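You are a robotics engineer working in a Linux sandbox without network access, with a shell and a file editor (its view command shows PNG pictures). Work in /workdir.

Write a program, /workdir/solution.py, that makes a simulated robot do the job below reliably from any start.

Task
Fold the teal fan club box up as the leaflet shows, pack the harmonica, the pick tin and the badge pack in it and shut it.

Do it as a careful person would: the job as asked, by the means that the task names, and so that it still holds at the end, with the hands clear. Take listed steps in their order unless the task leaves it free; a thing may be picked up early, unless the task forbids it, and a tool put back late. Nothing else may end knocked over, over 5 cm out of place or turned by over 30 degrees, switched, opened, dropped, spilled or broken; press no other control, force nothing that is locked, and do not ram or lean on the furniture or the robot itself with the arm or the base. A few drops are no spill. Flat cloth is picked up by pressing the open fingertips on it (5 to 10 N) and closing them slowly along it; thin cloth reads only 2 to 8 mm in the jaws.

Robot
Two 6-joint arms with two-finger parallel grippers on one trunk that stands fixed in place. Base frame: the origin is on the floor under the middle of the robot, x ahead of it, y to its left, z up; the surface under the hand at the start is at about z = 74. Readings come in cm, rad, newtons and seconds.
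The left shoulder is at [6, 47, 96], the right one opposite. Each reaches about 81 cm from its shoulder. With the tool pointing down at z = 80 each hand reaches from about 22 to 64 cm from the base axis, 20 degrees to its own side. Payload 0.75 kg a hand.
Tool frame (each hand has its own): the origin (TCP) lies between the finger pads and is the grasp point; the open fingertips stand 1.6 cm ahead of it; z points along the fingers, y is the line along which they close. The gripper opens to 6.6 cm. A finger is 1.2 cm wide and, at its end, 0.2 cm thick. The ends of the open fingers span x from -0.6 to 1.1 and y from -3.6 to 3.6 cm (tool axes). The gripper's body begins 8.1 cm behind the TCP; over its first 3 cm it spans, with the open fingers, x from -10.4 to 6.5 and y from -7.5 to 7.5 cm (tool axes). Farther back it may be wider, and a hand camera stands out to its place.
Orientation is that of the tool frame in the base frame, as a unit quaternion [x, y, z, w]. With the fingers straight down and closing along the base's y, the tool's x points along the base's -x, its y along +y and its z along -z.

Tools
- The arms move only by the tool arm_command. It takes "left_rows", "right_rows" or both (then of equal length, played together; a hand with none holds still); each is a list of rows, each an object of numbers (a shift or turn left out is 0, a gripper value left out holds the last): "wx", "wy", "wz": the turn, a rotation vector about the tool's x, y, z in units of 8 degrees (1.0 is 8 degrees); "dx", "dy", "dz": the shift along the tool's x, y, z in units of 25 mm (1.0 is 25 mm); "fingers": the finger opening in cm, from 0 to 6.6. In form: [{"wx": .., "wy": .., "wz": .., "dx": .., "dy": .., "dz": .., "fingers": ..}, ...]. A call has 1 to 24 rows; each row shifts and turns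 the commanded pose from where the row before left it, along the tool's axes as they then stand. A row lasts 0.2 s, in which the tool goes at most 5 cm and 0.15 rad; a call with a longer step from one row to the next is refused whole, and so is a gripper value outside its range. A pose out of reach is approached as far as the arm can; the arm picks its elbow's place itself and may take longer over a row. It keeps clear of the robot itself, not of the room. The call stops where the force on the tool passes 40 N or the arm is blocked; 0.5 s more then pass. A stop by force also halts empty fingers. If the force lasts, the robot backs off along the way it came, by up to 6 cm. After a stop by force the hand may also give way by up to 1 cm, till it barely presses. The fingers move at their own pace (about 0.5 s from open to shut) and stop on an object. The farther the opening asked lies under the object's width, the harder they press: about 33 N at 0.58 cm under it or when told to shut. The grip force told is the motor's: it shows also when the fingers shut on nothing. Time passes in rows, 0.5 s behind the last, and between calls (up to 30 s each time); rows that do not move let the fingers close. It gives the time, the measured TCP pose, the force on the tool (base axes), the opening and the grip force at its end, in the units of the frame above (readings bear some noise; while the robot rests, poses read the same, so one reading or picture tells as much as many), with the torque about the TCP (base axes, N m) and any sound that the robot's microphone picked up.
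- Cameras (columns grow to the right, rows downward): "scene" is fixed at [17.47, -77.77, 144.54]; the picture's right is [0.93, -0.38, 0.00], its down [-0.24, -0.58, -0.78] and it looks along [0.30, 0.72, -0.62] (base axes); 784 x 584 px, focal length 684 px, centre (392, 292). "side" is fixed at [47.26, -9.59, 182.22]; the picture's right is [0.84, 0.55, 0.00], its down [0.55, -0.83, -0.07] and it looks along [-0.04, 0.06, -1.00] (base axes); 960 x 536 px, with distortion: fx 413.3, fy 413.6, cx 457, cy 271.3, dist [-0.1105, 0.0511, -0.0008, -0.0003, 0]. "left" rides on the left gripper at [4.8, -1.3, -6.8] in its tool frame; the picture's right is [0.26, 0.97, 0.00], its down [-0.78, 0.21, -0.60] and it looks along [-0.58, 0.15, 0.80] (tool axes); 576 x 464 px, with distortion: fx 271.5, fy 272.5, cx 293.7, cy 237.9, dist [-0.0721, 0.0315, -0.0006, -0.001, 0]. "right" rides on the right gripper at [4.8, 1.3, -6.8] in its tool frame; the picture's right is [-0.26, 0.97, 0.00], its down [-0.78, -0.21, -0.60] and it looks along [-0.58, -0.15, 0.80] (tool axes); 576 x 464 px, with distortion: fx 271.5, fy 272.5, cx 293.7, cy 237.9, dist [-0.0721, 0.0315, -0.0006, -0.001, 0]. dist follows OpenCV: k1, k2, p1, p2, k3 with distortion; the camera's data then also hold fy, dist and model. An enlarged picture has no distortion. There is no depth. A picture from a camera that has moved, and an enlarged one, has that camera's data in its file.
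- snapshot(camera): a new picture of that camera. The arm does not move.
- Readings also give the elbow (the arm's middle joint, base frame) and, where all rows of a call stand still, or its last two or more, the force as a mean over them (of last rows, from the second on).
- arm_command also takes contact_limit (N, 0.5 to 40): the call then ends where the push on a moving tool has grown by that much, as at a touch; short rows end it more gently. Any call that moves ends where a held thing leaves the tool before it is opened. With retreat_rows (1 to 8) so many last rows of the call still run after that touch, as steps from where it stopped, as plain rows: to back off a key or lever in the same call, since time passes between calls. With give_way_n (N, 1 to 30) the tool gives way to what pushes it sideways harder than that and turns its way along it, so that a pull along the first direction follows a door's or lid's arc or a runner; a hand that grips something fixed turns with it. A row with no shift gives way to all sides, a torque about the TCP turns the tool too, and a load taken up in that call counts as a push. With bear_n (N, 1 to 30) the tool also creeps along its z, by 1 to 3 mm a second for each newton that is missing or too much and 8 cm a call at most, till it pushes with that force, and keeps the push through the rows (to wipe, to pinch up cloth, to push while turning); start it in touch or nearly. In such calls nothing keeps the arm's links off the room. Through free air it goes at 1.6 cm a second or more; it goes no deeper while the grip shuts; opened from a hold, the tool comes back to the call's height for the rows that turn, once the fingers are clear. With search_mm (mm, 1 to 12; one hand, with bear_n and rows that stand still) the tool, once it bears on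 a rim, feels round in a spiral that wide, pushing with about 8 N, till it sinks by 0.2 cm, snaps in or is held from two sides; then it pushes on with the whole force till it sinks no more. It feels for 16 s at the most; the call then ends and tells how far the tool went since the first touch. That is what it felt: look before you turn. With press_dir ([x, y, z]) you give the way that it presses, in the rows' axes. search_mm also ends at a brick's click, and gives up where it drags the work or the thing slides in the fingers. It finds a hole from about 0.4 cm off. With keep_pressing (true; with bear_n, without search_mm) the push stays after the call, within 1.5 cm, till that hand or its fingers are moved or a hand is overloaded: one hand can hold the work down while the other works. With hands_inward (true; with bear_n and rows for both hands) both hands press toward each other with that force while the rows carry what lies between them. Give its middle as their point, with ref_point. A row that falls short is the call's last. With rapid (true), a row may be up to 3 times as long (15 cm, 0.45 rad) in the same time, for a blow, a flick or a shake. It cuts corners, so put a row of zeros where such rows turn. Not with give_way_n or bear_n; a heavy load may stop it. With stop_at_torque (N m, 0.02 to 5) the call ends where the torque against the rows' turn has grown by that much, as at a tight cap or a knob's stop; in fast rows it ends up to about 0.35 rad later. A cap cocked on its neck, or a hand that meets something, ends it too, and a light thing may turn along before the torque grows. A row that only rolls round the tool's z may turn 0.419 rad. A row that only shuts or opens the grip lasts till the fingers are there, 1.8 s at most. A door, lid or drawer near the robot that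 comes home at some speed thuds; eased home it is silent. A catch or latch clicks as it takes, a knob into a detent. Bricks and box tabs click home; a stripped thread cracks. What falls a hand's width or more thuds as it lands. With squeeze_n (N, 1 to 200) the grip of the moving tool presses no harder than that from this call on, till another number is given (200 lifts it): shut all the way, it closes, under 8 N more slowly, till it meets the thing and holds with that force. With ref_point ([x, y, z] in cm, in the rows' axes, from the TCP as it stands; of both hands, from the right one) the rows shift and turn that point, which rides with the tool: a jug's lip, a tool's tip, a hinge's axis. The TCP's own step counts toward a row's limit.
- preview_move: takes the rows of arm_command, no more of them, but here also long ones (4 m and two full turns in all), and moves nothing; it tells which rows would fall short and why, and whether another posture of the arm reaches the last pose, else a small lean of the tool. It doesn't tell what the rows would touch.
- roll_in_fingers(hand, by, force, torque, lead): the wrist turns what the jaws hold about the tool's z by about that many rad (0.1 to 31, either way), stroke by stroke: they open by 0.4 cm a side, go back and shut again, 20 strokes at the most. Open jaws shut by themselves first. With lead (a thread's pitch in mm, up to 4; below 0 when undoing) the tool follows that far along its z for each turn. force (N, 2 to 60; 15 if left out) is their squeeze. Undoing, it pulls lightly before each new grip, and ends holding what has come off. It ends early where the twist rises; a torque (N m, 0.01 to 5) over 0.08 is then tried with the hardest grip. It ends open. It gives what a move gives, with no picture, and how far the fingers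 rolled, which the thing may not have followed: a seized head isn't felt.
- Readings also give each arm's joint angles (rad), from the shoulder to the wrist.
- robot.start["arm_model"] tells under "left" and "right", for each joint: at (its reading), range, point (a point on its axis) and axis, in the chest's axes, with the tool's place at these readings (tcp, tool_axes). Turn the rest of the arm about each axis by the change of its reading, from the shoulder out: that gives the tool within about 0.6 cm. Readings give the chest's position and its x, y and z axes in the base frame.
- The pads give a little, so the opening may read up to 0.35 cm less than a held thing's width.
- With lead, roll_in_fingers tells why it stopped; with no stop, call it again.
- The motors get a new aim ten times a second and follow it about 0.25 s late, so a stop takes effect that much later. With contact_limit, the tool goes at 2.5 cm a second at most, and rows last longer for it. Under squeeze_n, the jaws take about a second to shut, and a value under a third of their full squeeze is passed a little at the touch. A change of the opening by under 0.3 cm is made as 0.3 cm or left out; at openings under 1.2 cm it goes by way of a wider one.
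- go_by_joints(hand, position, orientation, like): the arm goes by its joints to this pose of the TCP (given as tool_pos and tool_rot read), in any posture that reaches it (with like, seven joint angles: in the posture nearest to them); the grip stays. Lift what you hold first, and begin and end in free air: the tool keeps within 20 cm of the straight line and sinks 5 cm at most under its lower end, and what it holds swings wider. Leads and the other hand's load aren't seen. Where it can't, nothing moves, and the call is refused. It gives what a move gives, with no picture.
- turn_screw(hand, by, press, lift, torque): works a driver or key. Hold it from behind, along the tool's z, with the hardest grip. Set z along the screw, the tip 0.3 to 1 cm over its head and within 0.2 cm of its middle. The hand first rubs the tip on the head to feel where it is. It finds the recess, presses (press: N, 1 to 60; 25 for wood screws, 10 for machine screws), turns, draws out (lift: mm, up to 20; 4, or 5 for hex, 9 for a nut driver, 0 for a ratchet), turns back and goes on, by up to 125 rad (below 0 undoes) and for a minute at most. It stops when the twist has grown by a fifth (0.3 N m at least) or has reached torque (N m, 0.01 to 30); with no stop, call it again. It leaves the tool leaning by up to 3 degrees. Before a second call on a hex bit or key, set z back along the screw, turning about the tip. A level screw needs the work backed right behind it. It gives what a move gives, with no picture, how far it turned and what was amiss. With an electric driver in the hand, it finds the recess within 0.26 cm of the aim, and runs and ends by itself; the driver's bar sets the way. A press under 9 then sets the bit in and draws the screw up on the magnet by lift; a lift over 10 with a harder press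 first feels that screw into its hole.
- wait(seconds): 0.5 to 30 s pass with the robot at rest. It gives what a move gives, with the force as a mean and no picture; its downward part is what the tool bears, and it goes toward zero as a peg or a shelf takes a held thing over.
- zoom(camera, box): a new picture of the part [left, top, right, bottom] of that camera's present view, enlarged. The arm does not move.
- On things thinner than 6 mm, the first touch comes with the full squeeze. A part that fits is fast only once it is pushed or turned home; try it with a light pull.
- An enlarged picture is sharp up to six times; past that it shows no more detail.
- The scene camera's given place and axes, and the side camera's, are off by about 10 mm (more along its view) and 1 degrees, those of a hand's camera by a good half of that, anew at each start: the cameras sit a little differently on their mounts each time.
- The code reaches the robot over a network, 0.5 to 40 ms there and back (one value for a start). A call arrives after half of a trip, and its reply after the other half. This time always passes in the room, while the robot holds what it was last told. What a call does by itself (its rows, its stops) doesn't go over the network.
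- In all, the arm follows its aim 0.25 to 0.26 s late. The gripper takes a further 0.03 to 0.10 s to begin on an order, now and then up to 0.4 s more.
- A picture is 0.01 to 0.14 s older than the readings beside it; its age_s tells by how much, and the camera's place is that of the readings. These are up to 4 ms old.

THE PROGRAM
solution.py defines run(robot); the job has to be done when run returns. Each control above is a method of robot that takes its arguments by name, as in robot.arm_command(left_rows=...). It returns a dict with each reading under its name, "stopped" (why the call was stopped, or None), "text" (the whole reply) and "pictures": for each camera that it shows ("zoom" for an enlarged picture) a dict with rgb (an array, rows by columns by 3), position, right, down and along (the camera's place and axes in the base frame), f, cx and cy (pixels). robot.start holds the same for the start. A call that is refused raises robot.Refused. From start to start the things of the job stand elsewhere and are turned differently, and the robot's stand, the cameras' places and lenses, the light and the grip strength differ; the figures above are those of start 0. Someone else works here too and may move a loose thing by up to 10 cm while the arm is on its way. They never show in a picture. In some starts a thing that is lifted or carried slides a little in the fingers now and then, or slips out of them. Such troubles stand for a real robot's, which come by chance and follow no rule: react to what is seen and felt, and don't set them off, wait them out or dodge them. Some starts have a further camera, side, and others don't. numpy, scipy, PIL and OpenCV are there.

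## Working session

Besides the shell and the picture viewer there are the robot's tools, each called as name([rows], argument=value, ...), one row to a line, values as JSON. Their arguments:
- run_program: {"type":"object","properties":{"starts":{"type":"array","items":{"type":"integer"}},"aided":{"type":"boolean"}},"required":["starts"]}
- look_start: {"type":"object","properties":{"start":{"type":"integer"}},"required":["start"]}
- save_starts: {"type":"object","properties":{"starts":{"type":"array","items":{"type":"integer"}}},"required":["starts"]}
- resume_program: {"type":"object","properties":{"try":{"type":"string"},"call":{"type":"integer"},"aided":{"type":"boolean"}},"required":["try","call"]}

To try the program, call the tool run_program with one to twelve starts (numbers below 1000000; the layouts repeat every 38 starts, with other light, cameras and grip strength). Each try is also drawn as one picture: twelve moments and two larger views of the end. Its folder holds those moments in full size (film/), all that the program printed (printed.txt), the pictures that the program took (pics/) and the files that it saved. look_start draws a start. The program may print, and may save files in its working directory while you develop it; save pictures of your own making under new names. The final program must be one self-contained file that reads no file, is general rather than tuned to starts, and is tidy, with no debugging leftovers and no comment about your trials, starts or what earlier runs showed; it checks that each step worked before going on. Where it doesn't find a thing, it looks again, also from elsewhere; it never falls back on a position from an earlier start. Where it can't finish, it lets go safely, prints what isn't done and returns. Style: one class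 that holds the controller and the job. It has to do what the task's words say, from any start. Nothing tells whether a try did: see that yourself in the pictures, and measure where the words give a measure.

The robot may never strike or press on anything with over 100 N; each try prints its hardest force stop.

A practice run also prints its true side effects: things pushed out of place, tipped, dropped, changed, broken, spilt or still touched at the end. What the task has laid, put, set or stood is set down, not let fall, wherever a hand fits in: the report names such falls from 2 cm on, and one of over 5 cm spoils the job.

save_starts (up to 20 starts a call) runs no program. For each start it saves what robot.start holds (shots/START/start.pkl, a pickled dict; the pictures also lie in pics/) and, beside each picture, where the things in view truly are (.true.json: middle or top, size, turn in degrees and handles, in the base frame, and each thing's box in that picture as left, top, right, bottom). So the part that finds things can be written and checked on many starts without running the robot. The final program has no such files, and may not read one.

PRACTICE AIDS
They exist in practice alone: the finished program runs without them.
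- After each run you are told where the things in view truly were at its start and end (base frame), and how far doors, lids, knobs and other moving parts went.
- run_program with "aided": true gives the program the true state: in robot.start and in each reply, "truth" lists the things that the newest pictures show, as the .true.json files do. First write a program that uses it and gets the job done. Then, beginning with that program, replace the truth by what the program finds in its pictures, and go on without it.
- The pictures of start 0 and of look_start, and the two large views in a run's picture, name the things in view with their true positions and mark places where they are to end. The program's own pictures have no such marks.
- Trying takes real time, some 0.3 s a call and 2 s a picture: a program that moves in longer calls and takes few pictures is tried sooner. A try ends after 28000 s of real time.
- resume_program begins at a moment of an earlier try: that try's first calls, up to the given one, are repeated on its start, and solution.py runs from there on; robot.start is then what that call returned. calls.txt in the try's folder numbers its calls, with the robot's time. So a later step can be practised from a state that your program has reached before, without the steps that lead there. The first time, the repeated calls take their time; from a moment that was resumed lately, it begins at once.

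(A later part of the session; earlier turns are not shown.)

View /tmp/a.png

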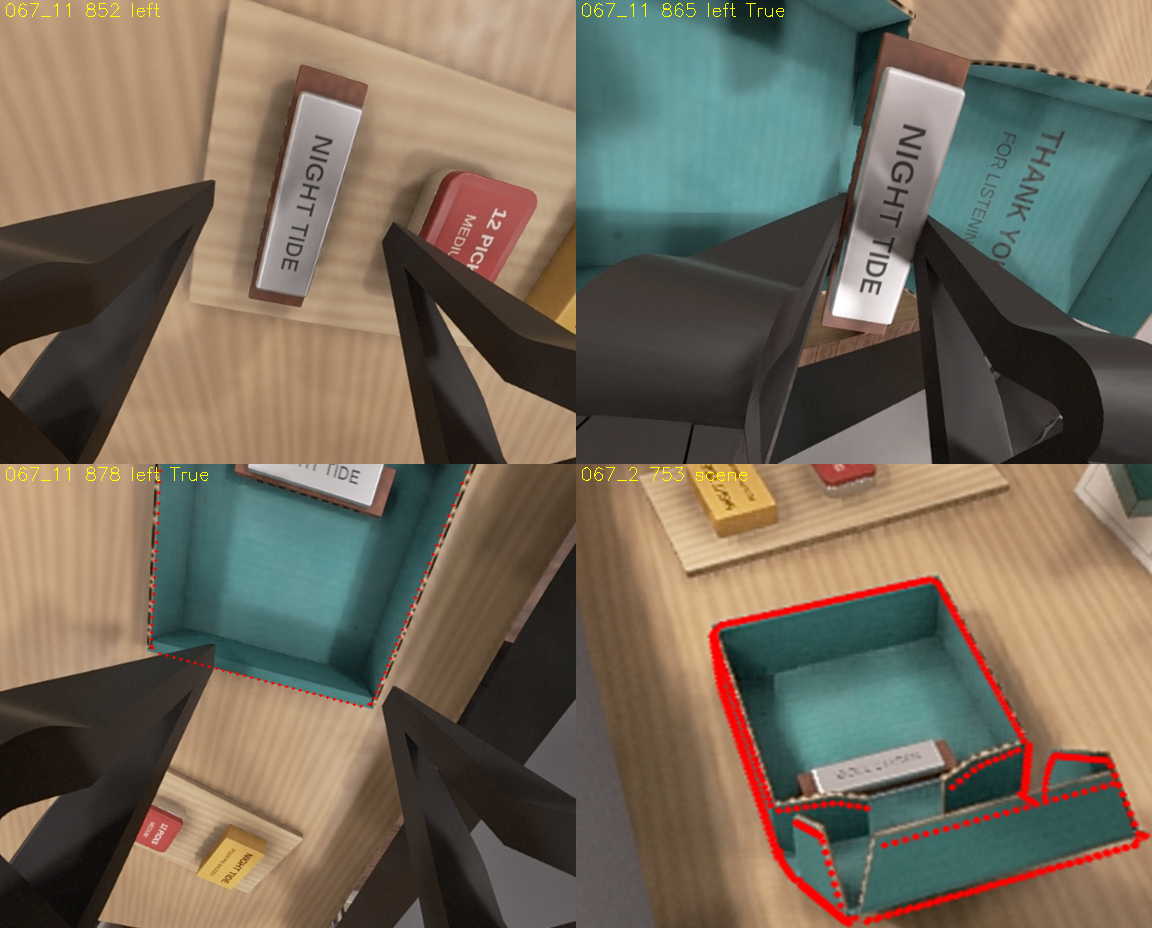

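```bash
cd /workdir && wc src/* && cat src/b_core.py
```

```text
  385  2255 16907 src/a_geom.py
  487  2896 26354 src/b_core.py
  850  4790 42446 src/c_job.py
 1722  9941 85707 total

# Layout of the estimate: box (x, y, yaw), fold angles, joint and camera-mount errors of each
# arm, errors of the fixed cameras, and the jitter of the newest picture.
BOX, FOLDS = slice(0, 3), slice(3, 17)
ERRORS = {"left": slice(17, 29), "right": slice(29, 41), "scene": slice(41, 47), "side": slice(47, 53)}
JITTER = slice(53, 59)
ARM_SPREAD = [0.015, 0.015, 0.015, 0.05, 0.05, 0.05] + [0.45] * 3 + [0.01] * 3
FIXED_SPREAD = [1.2, 1.2, 2.0, 0.018, 0.018, 0.018]
JITTER_SPREAD = np.array([0.04] * 3 + [0.002] * 3)
CREEP = 1.5  # how far a raised fold may have moved by itself since it was last seen
JOINTS = [0, 1, 3, 4, 5, 6]
STIFFNESS = np.array([60, 240, 260, 70, 300, 30])  # of the joints, N m per rad
# Silhouette of a finger in the tool frame (y from its inner tip), as straight pieces.
FINGER_LINES = np.array([[(1.32, 1.34, -0.9), (0.8, 0.2, 1.67)], [(0.55, 0.01, 1.67), (-0.17, 0.0, 1.67)],
                         [(-0.17, 0.0, 1.67), (-1.11, 0.26, -0.9)]])


class BoxPacker:
    def __init__(self, robot):
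        self.robot = robot
        self.reading = robot.start
        self.arms = {}
        for hand in HANDS:
            model = robot.start["arm_model"][hand]
            self.arms[hand] = {
                "rest": np.array(model["at"])[JOINTS],
                "range": np.array(model["range"])[JOINTS],
                "points": np.array(model["point"])[JOINTS] + robot.start["chest position"],
                "axes": np.array([unit(model["axis"][k]) for k in JOINTS]),
                "tool": frame(Rotation.from_matrix(np.transpose(model["tool_axes"])).as_matrix(),
                              np.add(model["tcp"], robot.start["chest position"]))}
        self.mount = {hand: inverse(self.read_pose(hand)) @ read_picture(robot.start["pictures"][hand])["pose"]
                      for hand in HANDS}
        self.command = {hand: self.read_pose(hand) for hand in HANDS}
        self.aim = {hand: self.read_joints(hand) for hand in HANDS}
        self.slack = {hand: np.zeros(6) for hand in HANDS}
        self.learnt = {hand: np.zeros((2, 6)) for hand in HANDS}
        self.fixed_cameras = [name for name in ("scene", "side") if name in robot.start["pictures"]]
        self.holding = dict.fromkeys(HANDS)
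        self.wood = {name: wood_colour(read_picture(data)) for name, data in robot.start["pictures"].items()}
        self.gifts = {}  # where each was last seen
        self.fetched_at = None  # the left hand's pose as it took the gift that it carries
        self.ground = 0.0  # height of a fingertip that bears on the card
        self.clicks = 0
        self.state = np.zeros(59)
        self.state[BOX] = 40, -12, 0
        self.cover = np.diag(np.square([3, 3, 4] + [0.3] * 14 + ARM_SPREAD * 2 + FIXED_SPREAD * 2 + [1] * 6))

    # ------------------------------------------------------------ kinematics

    def read_pose(self, hand):
        return frame(Rotation.from_quat(self.reading[hand + "_tool_rot"]).as_matrix(),
                     self.reading[hand + "_tool_pos"])

    def read_joints(self, hand):
        return np.array(self.reading[hand + "_joint angles"])[JOINTS]

    def forward(self, hand, joints):
        """Tool pose and Jacobian at these joint angles."""
        arm, chain, points, axes = self.arms[hand], np.eye(4), [], []
        for point, axis, angle in zip(arm["points"], arm["axes"], joints - arm["rest"]):
            points.append(carry(chain, point))
            axes.append(chain[:3, :3] @ axis)
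            chain = chain @ about(point, turn(axis * angle))
        tool = chain @ arm["tool"]
        return tool, np.hstack([np.cross(axes, tool[:3, 3] - points), axes]).T

    def solve(self, hand, pose, seed):
        """Joint angles near seed that reach pose, or None."""
        joints = seed.copy()
        for _ in range(30):
            tool, jacobian = self.forward(hand, joints)
            miss = np.r_[pose[:3, 3] - tool[:3, 3], rotvec(pose[:3, :3] @ tool[:3, :3].T)]
            if abs(miss[:3]).max() < 0.002 and abs(miss[3:]).max() < 1e-4:
                return joints
            step = np.linalg.lstsq(jacobian, miss, rcond=None)[0]
            joints += step * min(1, 0.4 / abs(step).max())
            joints[2] = max(joints[2], 0.2)
        return None

    def joint_errors(self, hand):
        return self.state[ERRORS[hand]][:6]

    def tool(self, hand):
        """Where the tool truly is."""
        joints = self.read_joints(hand)
        return (self.forward(hand, joints + self.joint_errors(hand))[0] @ inverse(self.forward(hand, joints)[0])
                @ self.read_pose(hand))

    def posture(self, hand, pose):
        """True joint angles for pose with the elbow up and the wrist unflipped, or None if out of range."""
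        arm = self.arms[hand]
        wrist = carry(pose, [0, 0, -20]) - arm["points"][1]
        home = arm["points"][4] - arm["points"][1]
        swing = np.radians(wrap(np.degrees(np.arctan2(wrist[1], wrist[0]) - np.arctan2(home[1], home[0]))))
        seed = np.array([arm["rest"][0] + swing * arm["axes"][0, 2], 0.6, 1.2, 0, 1.3, 0])
        start = self.forward(hand, seed)[0]
        seed[5] += np.radians(wrap(lean_and_spin(pose[:3, :3])[1] - lean_and_spin(start[:3, :3])[1])) \
            * np.sign(arm["axes"][5, 2])
        joints = self.solve(hand, pose, seed)
        if joints is None:
            return None
        joints[5] = np.radians(wrap(np.degrees(joints[5])))
        return joints if self.in_range(hand, joints, 0.12) and joints[2] > 0.4 else None

    def reaches(self, hand, pose):
        return (carry(pose, BODY)[:, ::2] > STAND).any(1).all() and self.posture(hand, pose) is not None

    def in_range(self, hand, joints, margin):
        low, high = self.arms[hand]["range"].T
        return ((joints - self.joint_errors(hand) > low + margin) & (joints - self.joint_errors(hand) < high - margin)).all()

    # ------------------------------------------------------------ motion

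    def hear(self, reading):
        self.reading = reading
        self.clicks += sum(line.count("click") for line in reading["text"].splitlines() if line.startswith("heard"))

    def dwell(self, seconds=8):
        """A crease takes its set while it is held."""
        self.hear(self.robot.wait(seconds=seconds))

    def play(self, rows, **options):
        """Send rows ({hand: list}) in calls of at most 24."""
        count = max(map(len, rows.values()))
        for first in range(0, count, 24):
            part = {hand + "_rows": (some + [{"dx": 0}] * (count - len(some)))[first:first + 24]
                    for hand, some in rows.items()}
            self.hear(self.robot.arm_command(**part, **options))
            if self.reading["stopped"]:
                self.after_stop()
                return False
            for shift, angle in re.findall(r"short by ([\d.]+) cm and ([\d.]+) rad", self.reading["text"]):
                if float(shift) > 1 or float(angle) > 0.12:
                    raise Hitch("a pose was out of reach")
        return True

    def after_stop(self):
        """A stop makes both arms hold where they are: take note, and let a hand that pins the box bear on again."""
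        holding, self.holding, why = self.holding, dict.fromkeys(HANDS), self.reading["stopped"]
        for hand in HANDS:
            self.aim[hand], self.slack[hand] = self.read_joints(hand), np.zeros(6)
            self.command[hand] = self.forward(hand, self.aim[hand] + self.softness(hand, self.aim[hand]).mean(0))[0]
        for hand, hold in holding.items():
            if hold:
                self.pin(hand, *hold)
        self.reading["stopped"] = why

    def rows_to(self, hand, joints):
        """Rows that take the commanded pose to these read joint angles."""
        goal, rows = self.forward(hand, joints)[0], []
        whole = inverse(self.command[hand]) @ goal
        count = int(max(np.linalg.norm(whole[:3, 3]) / 4.9, np.linalg.norm(rotvec(whole[:3, :3])) / 0.148)) + 1
        for left in range(count, 0, -1):
            rest = inverse(self.command[hand]) @ goal
            shift, spin = rest[:3, 3] / left, rotvec(rest[:3, :3]) / left
            rows.append(dict(zip(("dx", "dy", "dz", "wx", "wy", "wz"), map(float, np.r_[shift / 2.5, np.degrees(spin) / 8]))))
            self.command[hand] = self.command[hand] @ twist(np.r_[shift, spin])
        return rows

    def trace(self, hand, poses, pace):
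        """True joint angles, one set a row, along straight lines through poses."""
        joints = self.aim[hand] + self.joint_errors(hand)
        last, track = self.forward(hand, joints)[0], []
        for pose in poses:
            (lean_a, spin_a), (lean_b, spin_b) = lean_and_spin(last[:3, :3]), lean_and_spin(pose[:3, :3])
            spin = wrap(spin_b - spin_a)
            limit = self.arms[hand]["range"][5, 1]
            end = self.posture(hand, pose)
            if end is not None and abs(end[5] - joints[5] - np.radians(spin) * np.sign(self.arms[hand]["axes"][5, 2])) > limit:
                spin -= 360 * np.sign(spin)
            swing = np.radians(np.hypot(np.linalg.norm(lean_b - lean_a), spin))
            count = int(max(np.linalg.norm(pose[:3, 3] - last[:3, 3]) / pace, swing / min(0.13, 0.08 * pace))) + 1
            for share in np.arange(1, count + 1) / count:
                step = frame(attitude(lean_a + share * (lean_b - lean_a), spin_a + share * spin),
                             last[:3, 3] + share * (pose[:3, 3] - last[:3, 3]))
                joints = self.solve(hand, step, joints)
                if joints is None or not self.in_range(hand, joints, 0.03):
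                    raise Hitch(f"the {hand} hand cannot reach {np.round(step[:3, 3], 1)}")
                track.append(joints)
            last = pose
        return track

    def softness(self, hand, joints):
        """The lead that each joint needs over its aim while it turns down, and while it turns up."""
        wrist = carry(self.forward(hand, joints)[0], [0, 0, -14]) - self.arms[hand]["points"][1]
        load = np.hypot(*wrist[:2]) / 50
        sag = np.radians([0, -1.0 * load, -0.45, 0, -0.05, 0])
        drag = np.radians([0.16, 0.35 + 0.45 * load, 0.36, 0.12, 0.18, 0.15])
        return np.array([sag - drag, sag + drag]) + self.learnt[hand]

    def rows_at(self, hand, joints, force=np.zeros(3)):
        """Rows to these read joint angles, led for friction and for a force (N, base axes) to be exerted."""
        self.aim[hand] = joints
        low, high = self.softness(hand, joints)
        lead = (low + high + self.slack[hand] * (high - low)) / 2
        lead += self.forward(hand, joints)[1][:3].T @ force / 100 / STIFFNESS
        return self.rows_to(hand, joints + lead)

    def rows_for(self, hand, poses, pace=3.0, fingers=None, force=np.zeros(3), firm=False):
        """Rows through true poses.  If firm, the shoulder's friction is never counted on to help with the force."""
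        rows = []
        for joints in self.trace(hand, poses, pace):
            joints = joints - self.joint_errors(hand)
            self.slack[hand] = np.clip(self.slack[hand] + (joints - self.aim[hand]) / np.radians(0.12), -1, 1)
            if firm:
                self.slack[hand][1] = 1
            rows += self.rows_at(hand, joints, force)
        if fingers is not None:
            rows[0]["fingers"] = float(fingers)
        return rows

    def move(self, hand, poses, pace=3.0, fingers=None, rest=0, press=0, push=(0, 0), firm=False, may_stop=False,
             **options):
        """Go through poses, bearing down with press newtons and along u, v with push."""
        self.holding[hand] = None
        for _ in range(5):
            rows = self.rows_for(hand, poses, pace, fingers, self.box()[:3, :3] @ [*push, -press], firm)
            if self.play({hand: rows + [{"dx": 0}] * rest}, **options):
                return True
            if "left the tool" not in self.reading["stopped"] or self.fetched_at is not None:
                break
            gaps = [np.linalg.norm((pose - self.tool(hand))[:3] * (10, 10, 10, 1)) for pose in poses]
            poses = poses[int(np.argmin(gaps)):]
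        if not may_stop:
            raise Hitch(f"the {hand} hand was stopped")
        return False

    def pin(self, hand, pose, press):
        if not self.move(hand, [pose], 0.5, rest=1, press=press, may_stop=True):
            press *= 0.7
            self.move(hand, [pose], 0.5, rest=1, press=press)
        self.holding[hand] = pose, press

    def lag(self, hand):
        """From the TCP to its aim, in base axes."""
        return self.forward(hand, self.aim[hand])[0][:3, 3] - self.read_pose(hand)[:3, 3]

    def settle(self, hand, tolerance=0.1):
        """In free air, work off what friction has left between the tool and its aim."""
        for _ in range(4):
            if np.linalg.norm(self.lag(hand)) < tolerance:
                break
            miss = self.aim[hand] - self.read_joints(hand)
            self.learnt[hand] += 0.8 * miss * [self.slack[hand] == -1, self.slack[hand] == 1]
            self.learnt[hand] = np.clip(self.learnt[hand], -0.02, 0.02)
            self.slack[hand] = np.where(abs(miss) > 0.001, np.sign(miss), self.slack[hand])
            self.play({hand: self.rows_at(hand, self.aim[hand]) + [{"dx": 0}]})

    def synchronise(self, hand):
        """In free air, make the robot's commanded pose a known one."""
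        self.aim[hand], self.slack[hand] = self.read_joints(hand), np.zeros(6)
        self.learnt[hand] = np.zeros((2, 6))
        pose = self.forward(hand, self.aim[hand] + self.softness(hand, self.aim[hand]).mean(0))[0]
        self.hear(self.robot.go_by_joints(hand=hand, position=pose[:3, 3].tolist(),
                                          orientation=Rotation.from_matrix(pose[:3, :3]).as_quat().tolist()))
        self.command[hand] = pose

    def grip(self, hand, opening, rows=3, **options):
        self.play({hand: [{"fingers": float(opening)}] * rows}, **options)

    def width(self, hand):
        return self.reading[hand + "_grip_width"]

    def load(self, hand):
        """The downward push that the motors tell, their friction included."""
        return self.reading[hand + "_ft_force"][2]

    def squeeze(self, hand):
        return self.reading[hand + "_grasp_force"]

    # ------------------------------------------------------------ the estimate

    def box(self, state=None):
        x, y, yaw = (self.state if state is None else state)[BOX]
        return frame(rot(Z, yaw), (x, y, TABLE + HALF))

    def fold(self, name):
        return self.state[3 + CREASES.index(name)]

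    def frames(self, state=None):
        state = self.state if state is None else state
        return panel_frames(self.box(state), state[FOLDS])

    def forget(self, index, spread, value=None):
        """Widen one entry of the estimate, after something may have moved it."""
        self.cover[index, index] += spread ** 2
        if value is not None:
            self.state[index] = value

    def expect(self, name, angle, spread):
        k = 3 + CREASES.index(name)
        self.cover[k], self.cover[:, k] = 0, 0
        self.forget(k, spread, angle)

    def doubt(self, name):
        k = 3 + CREASES.index(name)
        return np.sqrt(self.cover[k, k])

    def loosen_box(self, shift, yaw):
        for index, spread in enumerate((shift, shift, yaw)):
            self.forget(index, spread)

    def camera(self, picture, state=None):
        """Where the camera of this picture truly was."""
        state = self.state if state is None else state
        name, pose = picture["camera"], picture["pose"]
        errors = state[ERRORS[name]]
        if name in HANDS:
            joints = picture["joints"]
            pose = self.forward(name, joints + errors[:6])[0] @ inverse(self.forward(name, joints)[0]) @ pose
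        return pose @ twist(errors[-6:])

    def label(self, name, data):
        picture = dict(read_picture(data), camera=name)
        if name in HANDS:
            picture["joints"] = self.read_joints(name)
        return picture

    def snap(self, name):
        return self.label(name, self.robot.snapshot(camera=name)["pictures"][name])

    def slopes(self, picture, state, points, normals, panels):
        """Derivatives, by the state, of where points on the panels fall along the pixel normals."""
        pose = self.camera(picture, state) @ twist(state[JITTER])
        here = project(picture, pose, points)
        pull = np.column_stack([((project(picture, pose, points + 1e-3 * axis) - here) * normals).sum(1) / 1e-3
                                for axis in np.eye(3)])
        moment = np.cross(points, pull)
        slopes, frames = np.zeros((len(points), len(state))), self.frames(state)
        slopes[:, :2] = pull[:, :2]
        slopes[:, 2] = np.radians(np.cross(points - frames[0, :3, 3], pull)[:, 2])
        for k, name in enumerate(CREASES):
            point, axis = carry(frames[k + 1], PANELS[name][1]), frames[k + 1, :3, :3] @ PANELS[name][2]
            slopes[:, 3 + k] = np.radians(np.cross(points - point, pull) @ axis) * CARRIES[k, panels]
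        for k in np.r_[ERRORS[picture["camera"]], JITTER]:
            nudged = state.copy()
            nudged[k] += 1e-5
            change = (self.camera(picture, nudged) @ twist(nudged[JITTER]) @ inverse(pose) - np.eye(4)) / 1e-5
            slopes[:, k] = -pull @ change[:3, 3] - moment @ change[(2, 0, 1), (1, 2, 0)]
        return slopes

    def fit(self, picture, prior, cover, state, wanted):
        """Refine state on the wanted edges.  Gives the state and its covariance."""
        trust = np.linalg.inv(cover)
        for shrink in (1, 0.7, 0.45, 0.3, 0.18, 0.1, 0, 0):
            index, local, pixels, normals = visible_edges(
                picture, self.camera(picture, state) @ twist(state[JITTER]), self.frames(state), wanted)
            if len(index) < 12:
                return prior, cover
            panels = EDGE_PANEL[index]

            def placed(guess):
                own = self.frames(guess)[panels]
                return np.einsum("nij,nj->ni", own[:, :3, :3], local) + own[:, :3, 3]

            slopes = self.slopes(picture, state, placed(state), normals, panels)
            width = np.sqrt(np.einsum("ni,ij,nj->n", slopes, cover, slopes))
            reach = np.maximum(3.0, shrink * np.minimum(50, 2.2 * width))
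            found, offset = match_outline(picture, pixels, normals, reach)
            found &= abs(offset - slopes @ (prior - state)) < 3.5 * width + 2
            if found.sum() < 12:
                return prior, cover
            goal = pixels + offset[:, None] * normals
            for sharpness in (3, 5, 8):
                scale = np.maximum(0.7, reach / sharpness)
                pose = self.camera(picture, state) @ twist(state[JITTER])
                miss = ((project(picture, pose, placed(state)) - goal) * normals).sum(1)
                weight = found / (1 + (miss / scale) ** 2) / (2 * scale) ** 2
                total = trust + slopes.T @ (slopes * weight[:, None])
                state = state - np.linalg.solve(total, slopes.T @ (weight * miss) + trust @ (state - prior))
        return state, np.linalg.inv(total)

    def search_folds(self, picture, pose, state, group, spreads, wanted):
        """The angles of a group of creases that the picture bears out best; None if it leaves them open."""
        entries, step = np.add(group, 3), 1.0 + len(group)
        choices = np.array(list(itertools.product(*(np.arange(max(-12, middle - 3 * spread), min(130, middle + 3 * spread), step)
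                                                    for middle, spread in zip(state[entries], spreads)))))
        votes, guess = -0.5 * (((choices - state[entries]) / spreads) ** 2).sum(1), state.copy()
        for k, angles in enumerate(choices):
            guess[entries] = angles
            votes[k] += edge_votes(picture, *visible_edges(picture, pose, self.frames(guess), wanted)[2:])
        best = choices[votes.argmax()]
        rival = votes[abs(choices - best).max(1) > 9].max(initial=0)
        return best if votes.max() > max(4 * len(group) ** 2, rival + 2.5) else None

    def track(self, picture, search, heeded):
        """Fit the estimate to the edges of the heeded panels.  Gives how the picture agrees with each panel."""
        prior, cover = self.state.copy(), self.cover.copy()
        prior[JITTER], cover[JITTER], cover[:, JITTER] = 0, 0, 0
        cover[JITTER, JITTER] = np.diag(JITTER_SPREAD ** 2)
        spread = np.sqrt(np.diag(cover)[FOLDS])
        doubtful = spread > 5

        def known():
            return (heeded & ~CARRIES[doubtful].any(0))[EDGE_PANEL]

        state, new_cover = self.fit(picture, prior, cover, prior, known())
        pose = self.camera(picture, state) @ twist(state[JITTER])
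        found_one = False
        for k, name in enumerate(CREASES):
            if not search or not doubtful[k] or CARRIES[:k, k + 1][doubtful[:k]].any():
                continue
            group = [k] + [n for n in range(k + 1, len(CREASES)) if doubtful[n] and CREASES[n] == SEARCHED_WITH.get(name)]
            doubtful[group] = False
            angles = self.search_folds(picture, pose, state, group, spread[group], known() & CARRIES[k][EDGE_PANEL])
            doubtful[group] = angles is None
            if not doubtful[k]:
                state, found_one, entries = state.copy(), True, np.add(group, 3)
                state[entries] = prior[entries] = angles
                cover[entries], cover[:, entries] = 0, 0
                cover[entries, entries] = 3 ** 2
        if found_one:
            state, new_cover = self.fit(picture, prior, cover, state, known())
        self.state, self.cover = state, new_cover
        return agreement(picture, self.camera(picture) @ twist(state[JITTER]), self.frames(), known())

    def correct(self, picture, search=True):
        """Correct the estimate by a picture, allowing for a shifted box and for bent panels.  False if nothing fits."""
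        for k in 3 + np.flatnonzero(CARRIES[self.state[FOLDS] > 10].any(0)[1:]):
            self.cover[k, k] = max(self.cover[k, k], CREEP ** 2)
        state, cover, outcomes = self.state, self.cover, []
        for shift in (0, 1.2, 3):
            heeded, cost = np.ones(len(NAMES), bool), 3 * shift
            while True:
                self.state, self.cover = state.copy(), cover.copy()
                self.loosen_box(shift, 2.5 * shift)
                shown, belied = self.track(picture, search, heeded)
                against, bent = belied.sum() + cost, belied > 5 + shown
                if against < 6 + 0.3 * shown.sum() and not outcomes and heeded.all():
                    return True
                if against < 8 + 0.5 * shown.sum():
                    outcomes.append((shown.sum() - against, self.state, self.cover))
                if not bent.any() or not heeded.all():
                    break
                heeded, cost = ~bent, cost + 0.4 * belied[bent].sum()
        _, self.state, self.cover = max(outcomes, key=lambda outcome: outcome[0], default=(0, state, cover))
        return bool(outcomes)

    def sight_fingers(self, picture):
        """Correct the hand camera's mount from where the open fingers show in its picture."""
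        hand = picture["camera"]
        shares = np.linspace(0.15, 0.85, 6)[:, None, None]
        way = np.tile(FINGER_LINES[:, 1] - FINGER_LINES[:, 0], (6, 1))
        points = (FINGER_LINES[:, 0] + shares * way[:3]).reshape(-1, 3) + [0, self.reading[hand + "_grip_width"] / 2, 0]
        points, way = np.vstack([points, points * (1, -1, 1)]), np.vstack([way, way * (1, -1, 1)])
        columns = np.r_[ERRORS[hand]][6:]
        prior, trust = self.state.copy(), np.linalg.inv(self.cover)

        def pixels_of(places, errors):
            return project(picture, self.mount[hand] @ twist(errors), places)

        state = prior.copy()
        for reach in (12, 8, 5, 3, 3):
            pixels = pixels_of(points, state[columns])
            normals = (pixels_of(points + 0.01 * way, state[columns]) - pixels)[:, ::-1] * (-1, 1)
            normals *= (np.sign(points[:, 1]) / np.linalg.norm(normals, axis=1))[:, None]
            steps = np.arange(-reach - 6, reach + 6.01, 0.5)
            green = colours_at(picture, pixels[:, None] + steps[None, :, None] * normals[:, None])[..., 1]
            offset, score = best_peak(np.gradient(gaussian_filter1d(green, 1.0, axis=1), axis=1),
                                      np.roll(green, -4, 1) > 1.5 * np.roll(green, 4, 1), steps, reach)
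            if (score > 1).mean() < 0.7:
                return False
            slopes = np.zeros((len(points), len(state)))
            slopes[:, columns] = np.column_stack([((pixels_of(points, state[columns] + 1e-5 * nudge) - pixels)
                                                   * normals).sum(1) / 1e-5 for nudge in np.eye(6)])
            weight = (score > 1) / (1 + (2 * offset / reach) ** 2) / 2.5 ** 2
            total = trust + slopes.T @ (slopes * weight[:, None])
            state = state + np.linalg.solve(total, slopes.T @ (weight * offset) - trust @ (state - prior))
        self.state, self.cover = state, np.linalg.inv(total)
        return True

    def place(self, point, lean=(0, 0), spin=0, part=(0.25, 0, TIP)):
        """The TCP pose that brings a part of the tool to a point; point, lean and spin are in the box frame."""
        return self.box() @ frame(attitude(lean, spin), point) @ frame(origin=np.negative(part))

    def locate_box(self, pictures, yaws):
        """Find the box, folded as estimated, anywhere on the table."""
        corners = [carry(pose, np.column_stack([PANELS[name][3], np.zeros(len(PANELS[name][3]))]))
                   for name, pose in zip(NAMES, panel_frames(np.eye(4), self.state[FOLDS]))]
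        maps = [(teal_evidence(from_above(picture, self.camera(picture), TABLE)),
                 self.box()[:3, 3] - self.camera(picture)[:3, 3]) for picture in pictures]
        scores = np.array([sum(silhouette_score(evidence, corners, view, yaw) for evidence, view in maps) for yaw in yaws])
        best, row, column = np.unravel_index(scores.argmax(), scores.shape)
        self.cover[BOX], self.cover[:, BOX] = 0, 0
        self.state[BOX] = *MAP_XY[row, column], yaws[best]
        self.loosen_box(2.5, 4)
```

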